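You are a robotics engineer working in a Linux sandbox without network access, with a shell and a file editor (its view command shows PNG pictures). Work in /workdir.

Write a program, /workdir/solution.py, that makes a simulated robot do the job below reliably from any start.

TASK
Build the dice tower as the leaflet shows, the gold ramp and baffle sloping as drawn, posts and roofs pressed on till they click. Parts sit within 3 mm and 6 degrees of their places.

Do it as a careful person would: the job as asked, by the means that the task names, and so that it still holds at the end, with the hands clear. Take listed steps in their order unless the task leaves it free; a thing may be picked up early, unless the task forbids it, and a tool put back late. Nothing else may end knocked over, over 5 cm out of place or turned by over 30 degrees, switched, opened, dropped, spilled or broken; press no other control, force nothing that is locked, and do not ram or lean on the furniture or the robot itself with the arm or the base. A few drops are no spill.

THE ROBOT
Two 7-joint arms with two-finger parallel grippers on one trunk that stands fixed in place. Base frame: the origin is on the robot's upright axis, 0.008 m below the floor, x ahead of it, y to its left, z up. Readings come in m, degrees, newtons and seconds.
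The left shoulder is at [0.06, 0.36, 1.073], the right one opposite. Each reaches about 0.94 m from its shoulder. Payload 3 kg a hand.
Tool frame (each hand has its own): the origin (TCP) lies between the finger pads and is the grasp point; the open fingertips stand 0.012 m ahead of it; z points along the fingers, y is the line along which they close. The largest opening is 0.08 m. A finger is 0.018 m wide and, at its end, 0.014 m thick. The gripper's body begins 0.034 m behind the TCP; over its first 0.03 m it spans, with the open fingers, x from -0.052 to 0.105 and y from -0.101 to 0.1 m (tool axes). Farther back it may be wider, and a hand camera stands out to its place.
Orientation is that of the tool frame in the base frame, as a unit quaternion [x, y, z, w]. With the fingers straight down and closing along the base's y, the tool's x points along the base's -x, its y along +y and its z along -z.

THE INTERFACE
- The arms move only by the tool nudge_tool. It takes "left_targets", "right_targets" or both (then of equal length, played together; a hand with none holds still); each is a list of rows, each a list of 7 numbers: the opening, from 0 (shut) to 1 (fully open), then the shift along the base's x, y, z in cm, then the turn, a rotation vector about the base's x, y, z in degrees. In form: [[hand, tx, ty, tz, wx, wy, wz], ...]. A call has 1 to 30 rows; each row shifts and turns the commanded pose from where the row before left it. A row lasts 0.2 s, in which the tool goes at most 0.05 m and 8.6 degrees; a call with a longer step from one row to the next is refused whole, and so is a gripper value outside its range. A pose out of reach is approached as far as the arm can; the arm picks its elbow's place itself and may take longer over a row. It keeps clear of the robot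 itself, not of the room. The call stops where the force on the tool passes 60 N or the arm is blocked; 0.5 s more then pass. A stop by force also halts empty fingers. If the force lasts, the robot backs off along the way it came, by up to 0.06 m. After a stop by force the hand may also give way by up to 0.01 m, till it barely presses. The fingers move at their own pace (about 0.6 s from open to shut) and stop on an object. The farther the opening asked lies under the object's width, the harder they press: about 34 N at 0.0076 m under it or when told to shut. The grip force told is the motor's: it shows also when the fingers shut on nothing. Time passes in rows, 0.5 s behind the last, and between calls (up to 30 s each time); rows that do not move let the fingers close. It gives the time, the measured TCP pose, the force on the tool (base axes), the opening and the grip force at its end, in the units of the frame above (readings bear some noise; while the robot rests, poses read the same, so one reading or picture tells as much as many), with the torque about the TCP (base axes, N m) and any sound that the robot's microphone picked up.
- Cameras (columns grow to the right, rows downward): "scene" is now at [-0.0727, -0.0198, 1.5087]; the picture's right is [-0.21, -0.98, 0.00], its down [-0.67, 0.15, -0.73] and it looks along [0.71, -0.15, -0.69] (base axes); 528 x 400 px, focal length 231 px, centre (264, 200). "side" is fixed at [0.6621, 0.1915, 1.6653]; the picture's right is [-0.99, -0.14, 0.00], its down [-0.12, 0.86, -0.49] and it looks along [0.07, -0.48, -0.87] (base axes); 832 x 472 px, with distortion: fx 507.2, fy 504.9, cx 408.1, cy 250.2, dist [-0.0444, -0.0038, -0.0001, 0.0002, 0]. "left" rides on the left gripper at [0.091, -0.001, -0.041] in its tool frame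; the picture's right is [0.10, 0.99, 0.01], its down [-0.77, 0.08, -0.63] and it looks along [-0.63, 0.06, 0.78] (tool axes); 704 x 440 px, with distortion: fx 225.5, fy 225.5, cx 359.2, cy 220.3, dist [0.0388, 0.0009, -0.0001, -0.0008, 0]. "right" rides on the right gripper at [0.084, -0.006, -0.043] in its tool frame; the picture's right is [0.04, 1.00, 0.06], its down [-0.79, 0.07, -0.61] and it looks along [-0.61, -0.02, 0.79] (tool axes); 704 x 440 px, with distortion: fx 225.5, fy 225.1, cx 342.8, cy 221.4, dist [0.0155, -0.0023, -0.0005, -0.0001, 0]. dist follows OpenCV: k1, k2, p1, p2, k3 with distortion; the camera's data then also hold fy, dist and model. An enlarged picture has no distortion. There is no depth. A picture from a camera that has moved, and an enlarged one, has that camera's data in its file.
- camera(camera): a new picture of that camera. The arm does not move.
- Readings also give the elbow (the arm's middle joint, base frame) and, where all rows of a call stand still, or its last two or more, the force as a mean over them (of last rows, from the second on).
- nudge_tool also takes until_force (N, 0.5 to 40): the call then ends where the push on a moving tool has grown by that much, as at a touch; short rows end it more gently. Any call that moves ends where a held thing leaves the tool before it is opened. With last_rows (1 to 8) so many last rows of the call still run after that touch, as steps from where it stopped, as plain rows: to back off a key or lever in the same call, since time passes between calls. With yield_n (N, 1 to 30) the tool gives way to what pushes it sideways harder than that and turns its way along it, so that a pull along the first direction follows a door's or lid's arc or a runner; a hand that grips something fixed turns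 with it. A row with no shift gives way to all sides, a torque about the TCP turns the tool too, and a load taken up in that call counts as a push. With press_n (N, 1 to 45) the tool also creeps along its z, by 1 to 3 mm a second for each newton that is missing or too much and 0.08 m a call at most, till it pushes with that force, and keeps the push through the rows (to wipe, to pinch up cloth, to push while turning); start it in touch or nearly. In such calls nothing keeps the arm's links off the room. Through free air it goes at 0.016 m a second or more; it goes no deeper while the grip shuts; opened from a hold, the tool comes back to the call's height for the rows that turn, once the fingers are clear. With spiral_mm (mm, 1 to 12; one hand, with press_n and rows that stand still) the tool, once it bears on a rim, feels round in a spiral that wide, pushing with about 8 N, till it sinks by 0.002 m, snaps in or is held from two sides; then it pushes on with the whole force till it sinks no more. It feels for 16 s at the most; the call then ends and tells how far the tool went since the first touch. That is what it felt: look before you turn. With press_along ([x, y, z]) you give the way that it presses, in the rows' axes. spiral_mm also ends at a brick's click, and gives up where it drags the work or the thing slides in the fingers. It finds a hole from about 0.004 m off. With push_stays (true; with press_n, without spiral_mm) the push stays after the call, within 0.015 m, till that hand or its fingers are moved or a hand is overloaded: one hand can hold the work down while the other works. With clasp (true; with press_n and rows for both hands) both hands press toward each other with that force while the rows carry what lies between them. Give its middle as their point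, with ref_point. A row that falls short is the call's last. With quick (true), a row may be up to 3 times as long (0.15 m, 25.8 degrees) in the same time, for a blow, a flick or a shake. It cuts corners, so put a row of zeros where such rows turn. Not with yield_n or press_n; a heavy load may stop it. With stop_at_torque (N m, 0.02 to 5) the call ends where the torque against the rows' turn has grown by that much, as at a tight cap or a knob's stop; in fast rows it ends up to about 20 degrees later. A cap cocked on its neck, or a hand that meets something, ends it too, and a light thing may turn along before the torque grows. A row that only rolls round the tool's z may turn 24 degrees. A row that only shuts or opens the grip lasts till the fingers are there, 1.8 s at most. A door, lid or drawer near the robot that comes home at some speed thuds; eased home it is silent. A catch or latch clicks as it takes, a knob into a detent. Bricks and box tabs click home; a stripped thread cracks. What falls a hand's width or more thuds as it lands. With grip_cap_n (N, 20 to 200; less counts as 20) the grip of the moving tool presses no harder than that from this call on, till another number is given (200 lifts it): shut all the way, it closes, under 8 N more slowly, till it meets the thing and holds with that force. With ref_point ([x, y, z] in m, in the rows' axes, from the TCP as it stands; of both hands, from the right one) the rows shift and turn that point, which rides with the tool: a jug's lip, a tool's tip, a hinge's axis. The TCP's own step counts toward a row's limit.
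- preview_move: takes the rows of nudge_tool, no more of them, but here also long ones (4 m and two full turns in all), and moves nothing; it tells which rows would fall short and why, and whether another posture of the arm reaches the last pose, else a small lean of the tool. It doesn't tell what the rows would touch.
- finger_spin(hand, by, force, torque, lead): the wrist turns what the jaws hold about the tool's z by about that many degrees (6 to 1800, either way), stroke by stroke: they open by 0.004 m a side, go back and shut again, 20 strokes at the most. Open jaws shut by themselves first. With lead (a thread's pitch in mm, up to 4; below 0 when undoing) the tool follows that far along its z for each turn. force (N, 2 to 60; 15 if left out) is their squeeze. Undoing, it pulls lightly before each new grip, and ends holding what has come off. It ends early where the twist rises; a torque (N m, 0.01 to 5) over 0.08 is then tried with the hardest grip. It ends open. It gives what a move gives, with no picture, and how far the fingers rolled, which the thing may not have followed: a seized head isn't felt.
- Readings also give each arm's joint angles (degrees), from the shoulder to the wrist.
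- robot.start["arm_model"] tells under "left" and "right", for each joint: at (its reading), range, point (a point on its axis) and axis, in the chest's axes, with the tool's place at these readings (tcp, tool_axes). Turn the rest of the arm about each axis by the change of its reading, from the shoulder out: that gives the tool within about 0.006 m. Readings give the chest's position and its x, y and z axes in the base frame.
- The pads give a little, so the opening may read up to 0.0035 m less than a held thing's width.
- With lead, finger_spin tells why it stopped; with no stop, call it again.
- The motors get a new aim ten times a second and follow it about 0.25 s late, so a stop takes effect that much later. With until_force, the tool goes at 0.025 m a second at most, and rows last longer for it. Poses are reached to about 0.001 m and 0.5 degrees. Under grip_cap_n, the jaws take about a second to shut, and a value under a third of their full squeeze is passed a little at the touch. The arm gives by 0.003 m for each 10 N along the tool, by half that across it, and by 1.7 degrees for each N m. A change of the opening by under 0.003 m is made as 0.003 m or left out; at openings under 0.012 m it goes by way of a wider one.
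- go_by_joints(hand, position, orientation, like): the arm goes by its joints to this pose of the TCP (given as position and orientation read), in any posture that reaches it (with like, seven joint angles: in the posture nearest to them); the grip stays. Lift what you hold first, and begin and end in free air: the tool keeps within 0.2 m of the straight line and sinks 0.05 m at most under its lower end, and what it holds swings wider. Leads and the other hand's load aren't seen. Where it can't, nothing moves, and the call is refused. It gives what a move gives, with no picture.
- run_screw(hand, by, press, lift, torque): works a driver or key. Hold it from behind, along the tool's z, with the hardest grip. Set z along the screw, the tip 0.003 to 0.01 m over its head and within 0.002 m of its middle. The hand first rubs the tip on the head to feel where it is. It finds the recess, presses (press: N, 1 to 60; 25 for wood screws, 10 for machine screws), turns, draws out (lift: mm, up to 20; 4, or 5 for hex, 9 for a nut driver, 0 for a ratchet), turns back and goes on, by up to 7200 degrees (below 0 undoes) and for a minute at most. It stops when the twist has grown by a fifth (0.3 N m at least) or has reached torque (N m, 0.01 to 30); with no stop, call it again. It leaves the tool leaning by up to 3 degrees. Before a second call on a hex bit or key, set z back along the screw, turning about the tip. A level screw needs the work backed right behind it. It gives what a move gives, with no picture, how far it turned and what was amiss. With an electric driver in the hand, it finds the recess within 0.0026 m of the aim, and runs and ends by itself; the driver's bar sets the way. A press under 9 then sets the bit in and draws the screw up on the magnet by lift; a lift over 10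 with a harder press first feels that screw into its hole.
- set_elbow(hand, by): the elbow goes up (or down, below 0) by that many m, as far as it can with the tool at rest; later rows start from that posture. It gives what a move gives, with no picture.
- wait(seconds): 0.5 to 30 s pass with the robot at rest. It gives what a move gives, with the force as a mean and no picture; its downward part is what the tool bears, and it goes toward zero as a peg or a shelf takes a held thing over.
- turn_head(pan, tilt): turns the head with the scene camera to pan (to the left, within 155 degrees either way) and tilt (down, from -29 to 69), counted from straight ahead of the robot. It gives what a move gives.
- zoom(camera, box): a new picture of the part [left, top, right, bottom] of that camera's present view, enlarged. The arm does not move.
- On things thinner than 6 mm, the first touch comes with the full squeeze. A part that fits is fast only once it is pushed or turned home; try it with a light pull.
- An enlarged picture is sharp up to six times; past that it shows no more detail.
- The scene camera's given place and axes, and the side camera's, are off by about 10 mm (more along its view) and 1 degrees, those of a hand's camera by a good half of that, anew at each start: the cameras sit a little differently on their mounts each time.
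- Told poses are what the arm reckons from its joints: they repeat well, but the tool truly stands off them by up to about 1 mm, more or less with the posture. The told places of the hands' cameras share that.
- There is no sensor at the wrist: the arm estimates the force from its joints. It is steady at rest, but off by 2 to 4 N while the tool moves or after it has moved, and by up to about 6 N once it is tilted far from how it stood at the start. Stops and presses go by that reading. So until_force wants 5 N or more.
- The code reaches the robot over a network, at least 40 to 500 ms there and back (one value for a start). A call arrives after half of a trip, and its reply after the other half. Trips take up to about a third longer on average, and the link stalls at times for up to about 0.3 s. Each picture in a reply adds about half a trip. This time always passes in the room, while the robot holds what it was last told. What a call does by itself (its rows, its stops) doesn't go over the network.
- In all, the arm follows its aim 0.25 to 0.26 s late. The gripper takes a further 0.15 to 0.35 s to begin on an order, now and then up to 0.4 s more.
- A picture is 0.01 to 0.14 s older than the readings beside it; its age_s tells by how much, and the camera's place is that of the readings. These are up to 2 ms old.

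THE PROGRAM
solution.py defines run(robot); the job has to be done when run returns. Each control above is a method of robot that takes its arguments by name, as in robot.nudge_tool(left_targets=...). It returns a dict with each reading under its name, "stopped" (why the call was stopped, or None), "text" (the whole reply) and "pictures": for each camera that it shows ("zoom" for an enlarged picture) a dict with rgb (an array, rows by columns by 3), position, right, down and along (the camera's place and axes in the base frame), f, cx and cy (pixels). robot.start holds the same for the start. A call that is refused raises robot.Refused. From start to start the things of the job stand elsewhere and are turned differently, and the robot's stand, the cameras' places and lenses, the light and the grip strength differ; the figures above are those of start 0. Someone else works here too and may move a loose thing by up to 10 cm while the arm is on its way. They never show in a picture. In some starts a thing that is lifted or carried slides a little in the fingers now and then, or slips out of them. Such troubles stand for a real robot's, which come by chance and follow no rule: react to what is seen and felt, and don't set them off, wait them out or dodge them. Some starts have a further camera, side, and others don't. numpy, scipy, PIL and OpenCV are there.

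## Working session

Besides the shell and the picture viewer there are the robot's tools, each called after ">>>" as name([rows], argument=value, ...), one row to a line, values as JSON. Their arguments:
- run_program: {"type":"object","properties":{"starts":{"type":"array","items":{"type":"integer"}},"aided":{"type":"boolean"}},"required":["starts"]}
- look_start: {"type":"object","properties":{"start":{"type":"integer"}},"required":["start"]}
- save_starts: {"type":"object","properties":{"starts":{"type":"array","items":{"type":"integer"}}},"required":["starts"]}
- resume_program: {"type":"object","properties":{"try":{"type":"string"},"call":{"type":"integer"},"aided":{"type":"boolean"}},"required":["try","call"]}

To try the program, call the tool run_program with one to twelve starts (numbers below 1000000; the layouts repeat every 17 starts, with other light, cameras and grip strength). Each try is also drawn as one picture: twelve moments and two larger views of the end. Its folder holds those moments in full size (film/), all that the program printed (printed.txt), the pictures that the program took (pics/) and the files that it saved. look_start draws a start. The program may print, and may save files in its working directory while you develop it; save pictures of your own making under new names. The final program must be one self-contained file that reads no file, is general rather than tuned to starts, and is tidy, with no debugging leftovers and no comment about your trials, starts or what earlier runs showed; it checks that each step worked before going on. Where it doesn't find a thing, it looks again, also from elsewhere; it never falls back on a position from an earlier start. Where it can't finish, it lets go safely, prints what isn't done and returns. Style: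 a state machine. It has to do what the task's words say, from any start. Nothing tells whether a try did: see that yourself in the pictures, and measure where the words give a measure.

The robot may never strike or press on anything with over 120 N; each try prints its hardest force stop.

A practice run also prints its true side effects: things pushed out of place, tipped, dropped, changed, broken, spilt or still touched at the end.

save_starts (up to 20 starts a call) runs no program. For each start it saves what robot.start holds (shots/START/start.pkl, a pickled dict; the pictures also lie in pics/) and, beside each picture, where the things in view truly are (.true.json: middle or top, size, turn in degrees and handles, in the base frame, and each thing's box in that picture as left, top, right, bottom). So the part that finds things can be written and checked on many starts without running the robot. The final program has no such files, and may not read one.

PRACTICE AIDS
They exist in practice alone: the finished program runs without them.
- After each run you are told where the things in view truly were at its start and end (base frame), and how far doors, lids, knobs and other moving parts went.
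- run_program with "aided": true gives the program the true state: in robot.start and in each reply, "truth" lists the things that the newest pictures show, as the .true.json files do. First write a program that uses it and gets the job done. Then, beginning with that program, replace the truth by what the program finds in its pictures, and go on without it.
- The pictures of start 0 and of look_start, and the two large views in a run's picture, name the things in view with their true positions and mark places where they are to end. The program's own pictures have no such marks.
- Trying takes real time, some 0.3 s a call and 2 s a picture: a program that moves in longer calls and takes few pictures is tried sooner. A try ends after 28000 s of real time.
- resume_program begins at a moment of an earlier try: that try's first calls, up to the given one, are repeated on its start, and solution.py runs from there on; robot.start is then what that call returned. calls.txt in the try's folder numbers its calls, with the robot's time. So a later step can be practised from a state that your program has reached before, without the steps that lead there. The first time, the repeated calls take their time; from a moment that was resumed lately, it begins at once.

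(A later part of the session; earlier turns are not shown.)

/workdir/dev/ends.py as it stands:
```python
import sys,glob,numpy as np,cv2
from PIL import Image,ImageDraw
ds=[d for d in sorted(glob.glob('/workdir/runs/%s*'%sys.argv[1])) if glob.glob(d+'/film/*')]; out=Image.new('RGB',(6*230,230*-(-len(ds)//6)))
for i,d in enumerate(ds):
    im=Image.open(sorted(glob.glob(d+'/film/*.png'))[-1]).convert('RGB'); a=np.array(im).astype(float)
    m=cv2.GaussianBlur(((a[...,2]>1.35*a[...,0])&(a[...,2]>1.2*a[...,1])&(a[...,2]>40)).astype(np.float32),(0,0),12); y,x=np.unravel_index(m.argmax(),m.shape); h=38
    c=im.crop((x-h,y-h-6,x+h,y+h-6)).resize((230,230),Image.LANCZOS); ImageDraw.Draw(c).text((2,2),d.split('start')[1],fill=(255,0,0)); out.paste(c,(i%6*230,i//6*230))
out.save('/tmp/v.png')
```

>>> run_program(starts=[4008,4012,4013,4014,4015,4016,5017,5018,5019,5020,5021,5022])

```text
start 4008: the program ran to its end; ended at 1767 s after 800 calls; force stops 0; side effects: none; picture: runs/048_start4008/film.png
truly, at the start (base frame, m): tower courtyard middle [0.684, -0.159, 0.76], turned -95.0 degrees; dice ramp middle [0.84, 0.163, 0.761], turned -73.0 degrees; gate wall middle [0.816, -0.425, 0.773], turned 88.0 degrees; window wall middle [0.692, -0.421, 0.773], turned -92.0 degrees; plain wall middle [0.79, 0.046, 0.773], turned -92.0 degrees; window wall middle [0.749, 0.047, 0.773], turned -92.0 degrees; plain wall middle [0.734, -0.423, 0.773], turned -92.0 degrees; window wall middle [0.775, -0.424, 0.773], turned -92.0 degrees; plain wall middle [0.832, 0.044, 0.773], turned -92.0 degrees; window wall middle [0.708, 0.048, 0.773], turned 88.0 degrees; dice baffle middle [0.607, 0.11, 0.76], turned -117.0 degrees; battlement crown middle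 [0.637, -0.606, 0.755], turned -111.0 degrees; grooved post middle [0.705, -0.052, 0.81], turned -92.0 degrees; grooved post middle [0.746, -0.053, 0.81], turned -92.0 degrees; grooved post middle [0.787, -0.054, 0.81], turned -92.0 degrees; grooved post middle [0.828, -0.056, 0.81], turned -92.0 degrees
truly, at the end (base frame, m): tower courtyard middle [0.595, -0.177, 0.76], turned -5.0 degrees; dice ramp middle [0.599, -0.136, 0.772], turned -5.0 degrees; gate wall middle [0.595, -0.171, 0.785], turned -5.0 degrees; window wall middle [0.596, -0.171, 0.835], turned 175.0 degrees; plain wall middle [0.564, -0.133, 0.785], turned -95.0 degrees; window wall middle [0.563, -0.132, 0.835], turned -95.0 degrees; plain wall middle [0.602, -0.1, 0.785], turned 175.0 degrees; window wall middle [0.634, -0.139, 0.835], turned -95.0 degrees; plain wall middle [0.634, -0.139, 0.785], turned -95.0 degrees; window wall middle [0.602, -0.1, 0.835], turned 175.0 degrees; dice baffle middle [0.599, -0.136, 0.822], turned -5.0 degrees; battlement crown middle [0.599, -0.135, 0.868], turned -5.0 degrees; grooved post middle [0.56, -0.168, 0.812], turned -5.0 degrees; grooved post middle [0.631, -0.174, 0.812], turned 85.0 degrees; grooved post middle [0.566, -0.097, 0.812], turned -5.0 degrees; grooved post middle [0.637, -0.103, 0.812], turned -5.0 degrees

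start 4012: the program ran to its end; ended at 1365 s after 614 calls; force stops 0; side effects: none; picture: runs/048_start4012/film.png
truly, at the start (base frame, m): tower courtyard middle [0.769, -0.309, 0.762], turned -90.0 degrees; dice ramp middle [0.793, -0.009, 0.763], turned -112.0 degrees; gate wall middle [0.699, -0.572, 0.776], turned 76.0 degrees; window wall middle [0.616, -0.551, 0.776], turned -104.0 degrees; plain wall middle [0.658, -0.561, 0.776], turned -104.0 degrees; window wall middle [0.729, -0.095, 0.776], turned -104.0 degrees; plain wall middle [0.741, -0.582, 0.776], turned -104.0 degrees; window wall middle [0.771, -0.105, 0.776], turned 76.0 degrees; plain wall middle [0.854, -0.126, 0.776], turned -104.0 degrees; window wall middle [0.813, -0.116, 0.776], turned -104.0 degrees; dice baffle middle [0.705, 0.051, 0.762], turned -115.0 degrees; battlement crown middle [0.697, -0.77, 0.757], turned -121.0 degrees; grooved post middle [0.705, -0.192, 0.814], turned -104.0 degrees; grooved post middle [0.747, -0.202, 0.814], turned -104.0 degrees; grooved post middle [0.789, -0.213, 0.814], turned -104.0 degrees; grooved post middle [0.83, -0.223, 0.814], turned -104.0 degrees
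truly, at the end (base frame, m): tower courtyard middle [0.684, -0.341, 0.762], turned -91.0 degrees; dice ramp middle [0.728, -0.341, 0.775], turned -91.0 degrees; gate wall middle [0.691, -0.341, 0.787], turned 89.0 degrees; window wall middle [0.765, -0.341, 0.84], turned -91.0 degrees; plain wall middle [0.728, -0.378, 0.788], turned 179.0 degrees; window wall middle [0.691, -0.341, 0.84], turned -91.0 degrees; plain wall middle [0.765, -0.341, 0.788], turned -91.0 degrees; window wall middle [0.729, -0.304, 0.84], turned -1.0 degrees; plain wall middle [0.728, -0.304, 0.788], turned 180.0 degrees; window wall middle [0.728, -0.378, 0.84], turned 179.0 degrees; dice baffle middle [0.728, -0.341, 0.827], turned -91.0 degrees; battlement crown middle [0.729, -0.341, 0.875], turned -91.0 degrees; grooved post middle [0.765, -0.379, 0.816], turned 179.0 degrees; grooved post middle [0.692, -0.303, 0.816], turned 0.0 degrees; grooved post middle [0.766, -0.304, 0.816], turned -1.0 degrees; grooved post middle [0.691, -0.378, 0.816], turned -91.0 degrees

start 4013: the program ran to its end; ended at 1213 s after 614 calls; force stops 0; side effects: none; picture: runs/048_start4013/film.png
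truly, at the start (base frame, m): tower courtyard middle [0.784, -0.042, 0.75], turned -90.0 degrees; dice ramp middle [0.862, 0.29, 0.751], turned -48.0 degrees; gate wall middle [0.778, 0.162, 0.764], turned 96.0 degrees; window wall middle [0.735, 0.158, 0.764], turned 96.0 degrees; plain wall middle [0.738, -0.314, 0.764], turned 96.0 degrees; window wall middle [0.821, 0.166, 0.764], turned 96.0 degrees; plain wall middle [0.693, 0.154, 0.764], turned 96.0 degrees; window wall middle [0.823, -0.306, 0.764], turned -84.0 degrees; plain wall middle [0.781, -0.31, 0.764], turned 96.0 degrees; window wall middle [0.866, -0.301, 0.764], turned -84.0 degrees; dice baffle middle [0.662, 0.271, 0.75], turned -49.0 degrees; battlement crown middle [0.779, -0.455, 0.745], turned -98.0 degrees; grooved post middle [0.702, 0.054, 0.802], turned -84.0 degrees; grooved post middle [0.745, 0.059, 0.802], turned -84.0 degrees; grooved post middle [0.788, 0.063, 0.802], turned -84.0 degrees; grooved post middle [0.83, 0.067, 0.802], turned -84.0 degrees
truly, at the end (base frame, m): tower courtyard middle [0.615, -0.05, 0.75], turned 8.0 degrees; dice ramp middle [0.609, -0.007, 0.763], turned 8.0 degrees; gate wall middle [0.614, -0.043, 0.775], turned -172.0 degrees; window wall middle [0.646, -0.001, 0.828], turned 98.0 degrees; plain wall middle [0.604, 0.031, 0.775], turned 8.0 degrees; window wall middle [0.573, -0.011, 0.828], turned 98.0 degrees; plain wall middle [0.646, -0.001, 0.775], turned 98.0 degrees; window wall middle [0.614, -0.043, 0.828], turned -172.0 degrees; plain wall middle [0.572, -0.011, 0.775], turned 97.0 degrees; window wall middle [0.604, 0.03, 0.828], turned 8.0 degrees; dice baffle middle [0.609, -0.006, 0.814], turned 8.0 degrees; battlement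 crown middle [0.609, -0.006, 0.863], turned 7.0 degrees; grooved post middle [0.641, 0.035, 0.804], turned -82.0 degrees; grooved post middle [0.651, -0.038, 0.804], turned -172.0 degrees; grooved post middle [0.577, -0.048, 0.804], turned -172.0 degrees; grooved post middle [0.567, 0.026, 0.804], turned -172.0 degrees

start 4014: the program ran to its end; ended at 2474 s after 956 calls; force stops 0; side effects: none; picture: runs/048_start4014/film.png
truly, at the start (base frame, m): tower courtyard middle [0.769, 0.025, 0.751], turned -61.0 degrees; dice ramp middle [0.756, 0.439, 0.752], turned -83.0 degrees; gate wall middle [0.818, -0.2, 0.764], turned -77.0 degrees; window wall middle [0.777, -0.209, 0.764], turned -77.0 degrees; plain wall middle [0.9, -0.182, 0.764], turned 103.0 degrees; window wall middle [0.675, 0.25, 0.764], turned -77.0 degrees; plain wall middle [0.757, 0.268, 0.764], turned -77.0 degrees; window wall middle [0.859, -0.191, 0.764], turned -77.0 degrees; plain wall middle [0.716, 0.259, 0.764], turned 103.0 degrees; window wall middle [0.798, 0.277, 0.764], turned -77.0 degrees; dice baffle middle [0.604, 0.332, 0.751], turned -40.0 degrees; battlement crown middle [0.865, -0.327, 0.746], turned -67.0 degrees; grooved post middle [0.697, 0.152, 0.802], turned -77.0 degrees; grooved post middle [0.738, 0.161, 0.802], turned -77.0 degrees; grooved post middle [0.778, 0.171, 0.802], turned -77.0 degrees; grooved post middle [0.819, 0.18, 0.802], turned -77.0 degrees
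truly, at the end (base frame, m): tower courtyard middle [0.606, 0.085, 0.751], turned -167.0 degrees; dice ramp middle [0.616, 0.043, 0.763], turned -168.0 degrees; gate wall middle [0.608, 0.078, 0.776], turned -167.0 degrees; window wall middle [0.624, 0.007, 0.827], turned -167.0 degrees; plain wall middle [0.624, 0.007, 0.776], turned 13.0 degrees; window wall middle [0.581, 0.035, 0.827], turned -77.0 degrees; plain wall middle [0.651, 0.051, 0.776], turned -77.0 degrees; window wall middle [0.608, 0.078, 0.827], turned 13.0 degrees; plain wall middle [0.58, 0.035, 0.776], turned 103.0 degrees; window wall middle [0.651, 0.051, 0.827], turned -77.0 degrees; dice baffle middle [0.616, 0.043, 0.814], turned -167.0 degrees; battlement crown middle [0.616, 0.042, 0.861], turned -77.0 degrees; grooved post middle [0.572, 0.07, 0.804], turned -77.0 degrees; grooved post middle [0.643, 0.086, 0.804], turned -167.0 degrees; grooved post middle [0.659, 0.016, 0.804], turned -167.0 degrees; grooved post middle [0.588, 0.0, 0.804], turned -168.0 degrees

start 4015: the program ran to its end; ended at 4209 s after 1358 calls; force stops 0; side effects: none; picture: runs/048_start4015/film.png
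truly, at the start (base frame, m): tower courtyard middle [0.828, -0.185, 0.749], turned -131.0 degrees; dice ramp middle [0.783, 0.135, 0.75], turned -86.0 degrees; gate wall middle [0.814, 0.046, 0.762], turned -91.0 degrees; window wall middle [0.855, 0.045, 0.762], turned -91.0 degrees; plain wall middle [0.773, 0.047, 0.762], turned -91.0 degrees; window wall middle [0.762, -0.423, 0.762], turned -91.0 degrees; plain wall middle [0.721, -0.422, 0.762], turned -91.0 degrees; window wall middle [0.803, -0.424, 0.762], turned -91.0 degrees; plain wall middle [0.732, 0.048, 0.762], turned -91.0 degrees; window wall middle [0.844, -0.425, 0.762], turned -91.0 degrees; dice baffle middle [0.637, 0.152, 0.749], turned -101.0 degrees; battlement crown middle [0.731, -0.574, 0.743], turned -107.0 degrees; grooved post middle [0.73, -0.052, 0.798], turned -91.0 degrees; grooved post middle [0.771, -0.053, 0.798], turned -91.0 degrees; grooved post middle [0.812, -0.054, 0.798], turned -91.0 degrees; grooved post middle [0.853, -0.055, 0.798], turned -91.0 degrees
truly, at the end (base frame, m): tower courtyard middle [0.62, -0.032, 0.749], turned 176.0 degrees; dice ramp middle [0.617, -0.073, 0.761], turned 176.0 degrees; gate wall middle [0.62, -0.038, 0.773], turned 176.0 degrees; window wall middle [0.62, -0.038, 0.823], turned 176.0 degrees; plain wall middle [0.653, -0.076, 0.773], turned -94.0 degrees; window wall middle [0.582, -0.071, 0.823], turned -94.0 degrees; plain wall middle [0.615, -0.109, 0.773], turned 176.0 degrees; window wall middle [0.615, -0.109, 0.823], turned 176.0 degrees; plain wall middle [0.582, -0.072, 0.773], turned -94.0 degrees; window wall middle [0.653, -0.076, 0.823], turned -94.0 degrees; dice baffle middle [0.617, -0.073, 0.81], turned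 176.0 degrees; battlement crown middle [0.617, -0.074, 0.856], turned -4.0 degrees; grooved post middle [0.585, -0.036, 0.8], turned -4.0 degrees; grooved post middle [0.58, -0.107, 0.8], turned -4.0 degrees; grooved post middle [0.655, -0.041, 0.8], turned -4.0 degrees; grooved post middle [0.65, -0.112, 0.8], turned -4.0 degrees

start 4016: the program ran to its end; ended at 1506 s after 743 calls; force stops 0; side effects: none; picture: runs/048_start4016/film.png
truly, at the start (base frame, m): tower courtyard middle [0.712, -0.355, 0.747], turned -97.0 degrees; dice ramp middle [0.899, -0.118, 0.748], turned -77.0 degrees; gate wall middle [0.83, -0.133, 0.76], turned 76.0 degrees; window wall middle [0.589, -0.557, 0.76], turned -104.0 degrees; plain wall middle [0.788, -0.122, 0.76], turned 76.0 degrees; window wall middle [0.746, -0.112, 0.76], turned 76.0 degrees; plain wall middle [0.631, -0.567, 0.76], turned -104.0 degrees; window wall middle [0.673, -0.578, 0.76], turned -104.0 degrees; plain wall middle [0.704, -0.101, 0.76], turned 76.0 degrees; window wall middle [0.715, -0.589, 0.76], turned -104.0 degrees; dice baffle middle [0.738, 0.02, 0.747], turned -65.0 degrees; battlement crown middle [0.728, -0.748, 0.741], turned -102.0 degrees; grooved post middle [0.68, -0.198, 0.799], turned -104.0 degrees; grooved post middle [0.722, -0.209, 0.799], turned -104.0 degrees; grooved post middle [0.764, -0.219, 0.799], turned -104.0 degrees; grooved post middle [0.805, -0.23, 0.799], turned -104.0 degrees
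truly, at the end (base frame, m): tower courtyard middle [0.713, -0.355, 0.747], turned -97.0 degrees; dice ramp middle [0.757, -0.361, 0.759], turned -97.0 degrees; gate wall middle [0.72, -0.356, 0.772], turned -97.0 degrees; window wall middle [0.753, -0.397, 0.825], turned 173.0 degrees; plain wall middle [0.794, -0.365, 0.772], turned 83.0 degrees; window wall middle [0.72, -0.356, 0.825], turned 83.0 degrees; plain wall middle [0.752, -0.398, 0.772], turned 173.0 degrees; window wall middle [0.794, -0.365, 0.825], turned -97.0 degrees; plain wall middle [0.762, -0.324, 0.772], turned -7.0 degrees; window wall middle [0.761, -0.323, 0.825], turned 173.0 degrees; dice baffle middle [0.756, -0.361, 0.811], turned -97.0 degrees; battlement crown middle [0.757, -0.361, 0.86], turned -97.0 degrees; grooved post middle [0.724, -0.319, 0.801], turned -97.0 degrees; grooved post middle [0.79, -0.402, 0.801], turned -7.0 degrees; grooved post middle [0.716, -0.393, 0.801], turned -7.0 degrees; grooved post middle [0.799, -0.328, 0.801], turned -7.0 degrees

start 5017: the program ran to its end; ended at 3606 s after 1119 calls; force stops 0; side effects: none; picture: runs/048_start5017/film.png
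truly, at the start (base frame, m): tower courtyard middle [0.769, 0.025, 0.751], turned -61.0 degrees; dice ramp middle [0.756, 0.439, 0.752], turned -83.0 degrees; gate wall middle [0.818, -0.2, 0.764], turned -77.0 degrees; window wall middle [0.777, -0.209, 0.764], turned -77.0 degrees; plain wall middle [0.9, -0.182, 0.764], turned 103.0 degrees; window wall middle [0.675, 0.25, 0.764], turned -77.0 degrees; plain wall middle [0.757, 0.268, 0.764], turned -77.0 degrees; window wall middle [0.859, -0.191, 0.764], turned -77.0 degrees; plain wall middle [0.716, 0.259, 0.764], turned 103.0 degrees; window wall middle [0.798, 0.277, 0.764], turned -77.0 degrees; dice baffle middle [0.604, 0.332, 0.751], turned -40.0 degrees; battlement crown middle [0.865, -0.327, 0.746], turned -67.0 degrees; grooved post middle [0.697, 0.152, 0.802], turned -77.0 degrees; grooved post middle [0.738, 0.161, 0.802], turned -77.0 degrees; grooved post middle [0.778, 0.171, 0.802], turned -77.0 degrees; grooved post middle [0.819, 0.18, 0.802], turned -77.0 degrees
truly, at the end (base frame, m): tower courtyard middle [0.601, 0.091, 0.751], turned -166.0 degrees; dice ramp middle [0.611, 0.049, 0.763], turned -166.0 degrees; gate wall middle [0.818, -0.2, 0.764], turned -77.0 degrees; window wall middle [0.777, -0.209, 0.764], turned -77.0 degrees; plain wall middle [0.9, -0.182, 0.764], turned 103.0 degrees; window wall middle [0.675, 0.25, 0.764], turned -77.0 degrees; plain wall middle [0.757, 0.268, 0.764], turned -77.0 degrees; window wall middle [0.859, -0.191, 0.764], turned -77.0 degrees; plain wall middle [0.716, 0.259, 0.764], turned 103.0 degrees; window wall middle [0.798, 0.277, 0.764], turned -77.0 degrees; dice baffle middle [0.604, 0.332, 0.751], turned -40.0 degrees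; battlement crown middle [0.865, -0.327, 0.746], turned -67.0 degrees; grooved post middle [0.697, 0.152, 0.802], turned -77.0 degrees; grooved post middle [0.738, 0.161, 0.802], turned -77.0 degrees; grooved post middle [0.691, 0.068, 0.798], turned -145.0 degrees; grooved post middle [0.819, 0.18, 0.802], turned -77.0 degrees
The tower is not finished: the post is nowhere to be seen. Not fitted: post, post, post, post, gate wall, plain wall, plain wall, plain wall, baffle, window wall, window wall, window wall, window wall, crown, roof, roof, roof, roof.

start 5018: the program ran to its end; ended at 1330 s after 650 calls; force stops 0; side effects: none; picture: runs/048_start5018/film.png
truly, at the start (base frame, m): tower courtyard middle [0.828, -0.184, 0.749], turned -131.0 degrees; dice ramp middle [0.783, 0.135, 0.75], turned -86.0 degrees; gate wall middle [0.814, 0.046, 0.762], turned -91.0 degrees; window wall middle [0.855, 0.045, 0.762], turned -91.0 degrees; plain wall middle [0.773, 0.047, 0.762], turned -91.0 degrees; window wall middle [0.762, -0.423, 0.762], turned -91.0 degrees; plain wall middle [0.721, -0.422, 0.762], turned -91.0 degrees; window wall middle [0.803, -0.424, 0.762], turned -91.0 degrees; plain wall middle [0.732, 0.048, 0.762], turned -91.0 degrees; window wall middle [0.844, -0.425, 0.762], turned -91.0 degrees; dice baffle middle [0.637, 0.152, 0.749], turned -101.0 degrees; battlement crown middle [0.731, -0.574, 0.743], turned -107.0 degrees; grooved post middle [0.73, -0.052, 0.798], turned -91.0 degrees; grooved post middle [0.771, -0.053, 0.798], turned -91.0 degrees; grooved post middle [0.812, -0.054, 0.798], turned -91.0 degrees; grooved post middle [0.853, -0.055, 0.798], turned -91.0 degrees
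truly, at the end (base frame, m): tower courtyard middle [0.625, -0.028, 0.749], turned 176.0 degrees; dice ramp middle [0.623, -0.07, 0.761], turned 176.0 degrees; gate wall middle [0.625, -0.034, 0.773], turned 176.0 degrees; window wall middle [0.625, -0.034, 0.823], turned 176.0 degrees; plain wall middle [0.658, -0.072, 0.773], turned -94.0 degrees; window wall middle [0.587, -0.067, 0.823], turned -94.0 degrees; plain wall middle [0.62, -0.105, 0.773], turned 176.0 degrees; window wall middle [0.62, -0.105, 0.823], turned 176.0 degrees; plain wall middle [0.587, -0.067, 0.773], turned -94.0 degrees; window wall middle [0.658, -0.072, 0.823], turned -94.0 degrees; dice baffle middle [0.622, -0.07, 0.81], turned 176.0 degrees; battlement crown middle [0.623, -0.07, 0.856], turned -4.0 degrees; grooved post middle [0.589, -0.032, 0.8], turned -4.0 degrees; grooved post middle [0.585, -0.103, 0.8], turned -4.0 degrees; grooved post middle [0.66, -0.037, 0.8], turned -4.0 degrees; grooved post middle [0.655, -0.108, 0.8], turned -4.0 degrees

start 5019: the program ran to its end; ended at 1621 s after 720 calls; force stops 0; side effects: none; picture: runs/048_start5019/film.png
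truly, at the start (base frame, m): tower courtyard middle [0.712, -0.355, 0.747], turned -97.0 degrees; dice ramp middle [0.899, -0.118, 0.748], turned -77.0 degrees; gate wall middle [0.83, -0.133, 0.76], turned 76.0 degrees; window wall middle [0.589, -0.557, 0.76], turned -104.0 degrees; plain wall middle [0.788, -0.122, 0.76], turned 76.0 degrees; window wall middle [0.746, -0.112, 0.76], turned 76.0 degrees; plain wall middle [0.631, -0.567, 0.76], turned -104.0 degrees; window wall middle [0.673, -0.578, 0.76], turned -104.0 degrees; plain wall middle [0.704, -0.101, 0.76], turned 76.0 degrees; window wall middle [0.715, -0.589, 0.76], turned -104.0 degrees; dice baffle middle [0.738, 0.02, 0.747], turned -65.0 degrees; battlement crown middle [0.728, -0.748, 0.741], turned -102.0 degrees; grooved post middle [0.68, -0.198, 0.799], turned -104.0 degrees; grooved post middle [0.722, -0.209, 0.799], turned -104.0 degrees; grooved post middle [0.764, -0.219, 0.799], turned -104.0 degrees; grooved post middle [0.805, -0.23, 0.799], turned -104.0 degrees
truly, at the end (base frame, m): tower courtyard middle [0.725, -0.355, 0.747], turned -98.0 degrees; dice ramp middle [0.77, -0.361, 0.759], turned -98.0 degrees; gate wall middle [0.733, -0.356, 0.772], turned -98.0 degrees; window wall middle [0.764, -0.398, 0.825], turned 172.0 degrees; plain wall middle [0.806, -0.367, 0.772], turned 82.0 degrees; window wall middle [0.732, -0.356, 0.825], turned 82.0 degrees; plain wall middle [0.774, -0.324, 0.772], turned 172.0 degrees; window wall middle [0.806, -0.366, 0.825], turned -98.0 degrees; plain wall middle [0.764, -0.398, 0.772], turned -8.0 degrees; window wall middle [0.774, -0.324, 0.825], turned 172.0 degrees; dice baffle middle [0.769, -0.361, 0.811], turned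 -98.0 degrees; battlement crown middle [0.769, -0.361, 0.86], turned -98.0 degrees; grooved post middle [0.737, -0.319, 0.801], turned -98.0 degrees; grooved post middle [0.727, -0.393, 0.801], turned -8.0 degrees; grooved post middle [0.811, -0.329, 0.801], turned -8.0 degrees; grooved post middle [0.801, -0.403, 0.801], turned -98.0 degrees

start 5020: the program ran to its end; ended at 1177 s after 621 calls; force stops 0; side effects: none; picture: runs/048_start5020/film.png
truly, at the start (base frame, m): tower courtyard middle [0.741, -0.26, 0.764], turned -90.0 degrees; dice ramp middle [0.885, 0.114, 0.765], turned -77.0 degrees; gate wall middle [0.79, -0.5, 0.777], turned -98.0 degrees; window wall middle [0.814, -0.029, 0.777], turned 82.0 degrees; plain wall middle [0.707, -0.488, 0.777], turned 82.0 degrees; window wall middle [0.856, -0.034, 0.777], turned -98.0 degrees; plain wall middle [0.665, -0.482, 0.777], turned 82.0 degrees; window wall middle [0.749, -0.494, 0.777], turned -98.0 degrees; plain wall middle [0.772, -0.023, 0.777], turned 82.0 degrees; window wall middle [0.73, -0.017, 0.777], turned -98.0 degrees; dice baffle middle [0.782, 0.118, 0.764], turned -103.0 degrees; battlement crown middle [0.642, -0.658, 0.759], turned -137.0 degrees; grooved post middle [0.717, -0.116, 0.815], turned -98.0 degrees; grooved post middle [0.758, -0.122, 0.815], turned -98.0 degrees; grooved post middle [0.8, -0.128, 0.815], turned -98.0 degrees; grooved post middle [0.842, -0.133, 0.815], turned -98.0 degrees
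truly, at the end (base frame, m): tower courtyard middle [0.605, -0.176, 0.764], turned -9.0 degrees; dice ramp middle [0.612, -0.133, 0.776], turned -9.0 degrees; gate wall middle [0.606, -0.169, 0.789], turned 170.0 degrees; window wall middle [0.648, -0.139, 0.841], turned 81.0 degrees; plain wall middle [0.618, -0.097, 0.789], turned -9.0 degrees; window wall middle [0.617, -0.097, 0.841], turned -9.0 degrees; plain wall middle [0.648, -0.139, 0.789], turned 81.0 degrees; window wall middle [0.606, -0.169, 0.841], turned 170.0 degrees; plain wall middle [0.575, -0.127, 0.789], turned 81.0 degrees; window wall middle [0.575, -0.127, 0.841], turned -99.0 degrees; dice baffle middle [0.612, -0.132, 0.827], turned -9.0 degrees; battlement crown middle [0.612, -0.133, 0.875], turned -99.0 degrees; grooved post middle [0.654, -0.103, 0.817], turned -99.0 degrees; grooved post middle [0.642, -0.175, 0.817], turned -9.0 degrees; grooved post middle [0.582, -0.091, 0.817], turned -9.0 degrees; grooved post middle [0.57, -0.164, 0.817], turned -9.0 degrees

start 5021: the program ran to its end; ended at 1493 s after 651 calls; force stops 0; side effects: none; picture: runs/048_start5021/film.png
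truly, at the start (base frame, m): tower courtyard middle [0.728, -0.226, 0.761], turned -96.0 degrees; dice ramp middle [0.844, 0.102, 0.762], turned -86.0 degrees; gate wall middle [0.816, 0.019, 0.775], turned -96.0 degrees; window wall middle [0.73, 0.028, 0.775], turned -96.0 degrees; plain wall middle [0.771, -0.449, 0.775], turned 84.0 degrees; window wall middle [0.728, -0.444, 0.775], turned -96.0 degrees; plain wall middle [0.684, -0.44, 0.775], turned -96.0 degrees; window wall middle [0.86, 0.015, 0.775], turned 84.0 degrees; plain wall middle [0.814, -0.453, 0.775], turned 84.0 degrees; window wall middle [0.773, 0.023, 0.775], turned 84.0 degrees; dice baffle middle [0.73, 0.2, 0.761], turned -107.0 degrees; battlement crown middle [0.799, -0.568, 0.756], turned -115.0 degrees; grooved post middle [0.72, -0.072, 0.814], turned -96.0 degrees; grooved post middle [0.763, -0.076, 0.814], turned -96.0 degrees; grooved post middle [0.807, -0.08, 0.814], turned -96.0 degrees; grooved post middle [0.85, -0.085, 0.814], turned -96.0 degrees
truly, at the end (base frame, m): tower courtyard middle [0.617, -0.054, 0.761], turned 174.0 degrees; dice ramp middle [0.613, -0.098, 0.774], turned 174.0 degrees; gate wall middle [0.617, -0.06, 0.787], turned 175.0 degrees; window wall middle [0.575, -0.094, 0.841], turned -96.0 degrees; plain wall middle [0.609, -0.135, 0.787], turned -6.0 degrees; window wall middle [0.609, -0.136, 0.841], turned 174.0 degrees; plain wall middle [0.576, -0.094, 0.787], turned -96.0 degrees; window wall middle [0.617, -0.06, 0.841], turned -6.0 degrees; plain wall middle [0.651, -0.101, 0.787], turned 84.0 degrees; window wall middle [0.651, -0.102, 0.841], turned 84.0 degrees; dice baffle middle [0.613, -0.098, 0.827], turned 174.0 degrees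; battlement crown middle [0.613, -0.098, 0.876], turned -96.0 degrees; grooved post middle [0.579, -0.057, 0.816], turned -6.0 degrees; grooved post middle [0.572, -0.132, 0.816], turned -6.0 degrees; grooved post middle [0.654, -0.064, 0.816], turned -6.0 degrees; grooved post middle [0.647, -0.139, 0.816], turned -6.0 degrees

start 5022: the program ran to its end; ended at 1015 s after 581 calls; force stops 0; side effects: none; picture: runs/048_start5022/film.png
truly, at the start (base frame, m): tower courtyard middle [0.67, -0.286, 0.754], turned -117.0 degrees; dice ramp middle [0.848, -0.03, 0.755], turned -107.0 degrees; gate wall middle [0.709, -0.077, 0.768], turned -102.0 degrees; window wall middle [0.61, -0.536, 0.768], turned -102.0 degrees; plain wall middle [0.789, -0.094, 0.768], turned -102.0 degrees; window wall middle [0.69, -0.554, 0.768], turned 78.0 degrees; plain wall middle [0.65, -0.545, 0.768], turned -102.0 degrees; window wall middle [0.749, -0.086, 0.768], turned 78.0 degrees; plain wall middle [0.829, -0.103, 0.768], turned -102.0 degrees; window wall middle [0.73, -0.562, 0.768], turned -102.0 degrees; dice baffle middle [0.641, 0.036, 0.754], turned -108.0 degrees; battlement crown middle [0.744, -0.659, 0.749], turned -74.0 degrees; grooved post middle [0.688, -0.175, 0.804], turned -102.0 degrees; grooved post middle [0.728, -0.183, 0.804], turned -102.0 degrees; grooved post middle [0.768, -0.192, 0.804], turned -102.0 degrees; grooved post middle [0.808, -0.201, 0.804], turned -102.0 degrees
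truly, at the end (base frame, m): tower courtyard middle [0.67, -0.286, 0.754], turned -117.0 degrees; dice ramp middle [0.707, -0.305, 0.767], turned -117.0 degrees; gate wall middle [0.676, -0.289, 0.779], turned -117.0 degrees; window wall middle [0.691, -0.337, 0.829], turned 153.0 degrees; plain wall middle [0.723, -0.274, 0.779], turned 153.0 degrees; window wall middle [0.723, -0.274, 0.829], turned -27.0 degrees; plain wall middle [0.691, -0.337, 0.779], turned 153.0 degrees; window wall middle [0.676, -0.289, 0.829], turned 63.0 degrees; plain wall middle [0.738, -0.322, 0.779], turned -117.0 degrees; window wall middle [0.739, -0.321, 0.829], turned -117.0 degrees; dice baffle middle [0.707, -0.305, 0.816], turned -117.0 degrees; battlement crown middle [0.707, -0.305, 0.862], turned -117.0 degrees; grooved post middle [0.692, -0.258, 0.806], turned -117.0 degrees; grooved post middle [0.66, -0.321, 0.806], turned -27.0 degrees; grooved post middle [0.755, -0.29, 0.806], turned -27.0 degrees; grooved post middle [0.723, -0.353, 0.806], turned -117.0 degrees
```

```bash
cd /workdir && python3 dev/ends.py 048
```

```text
(no output)
```

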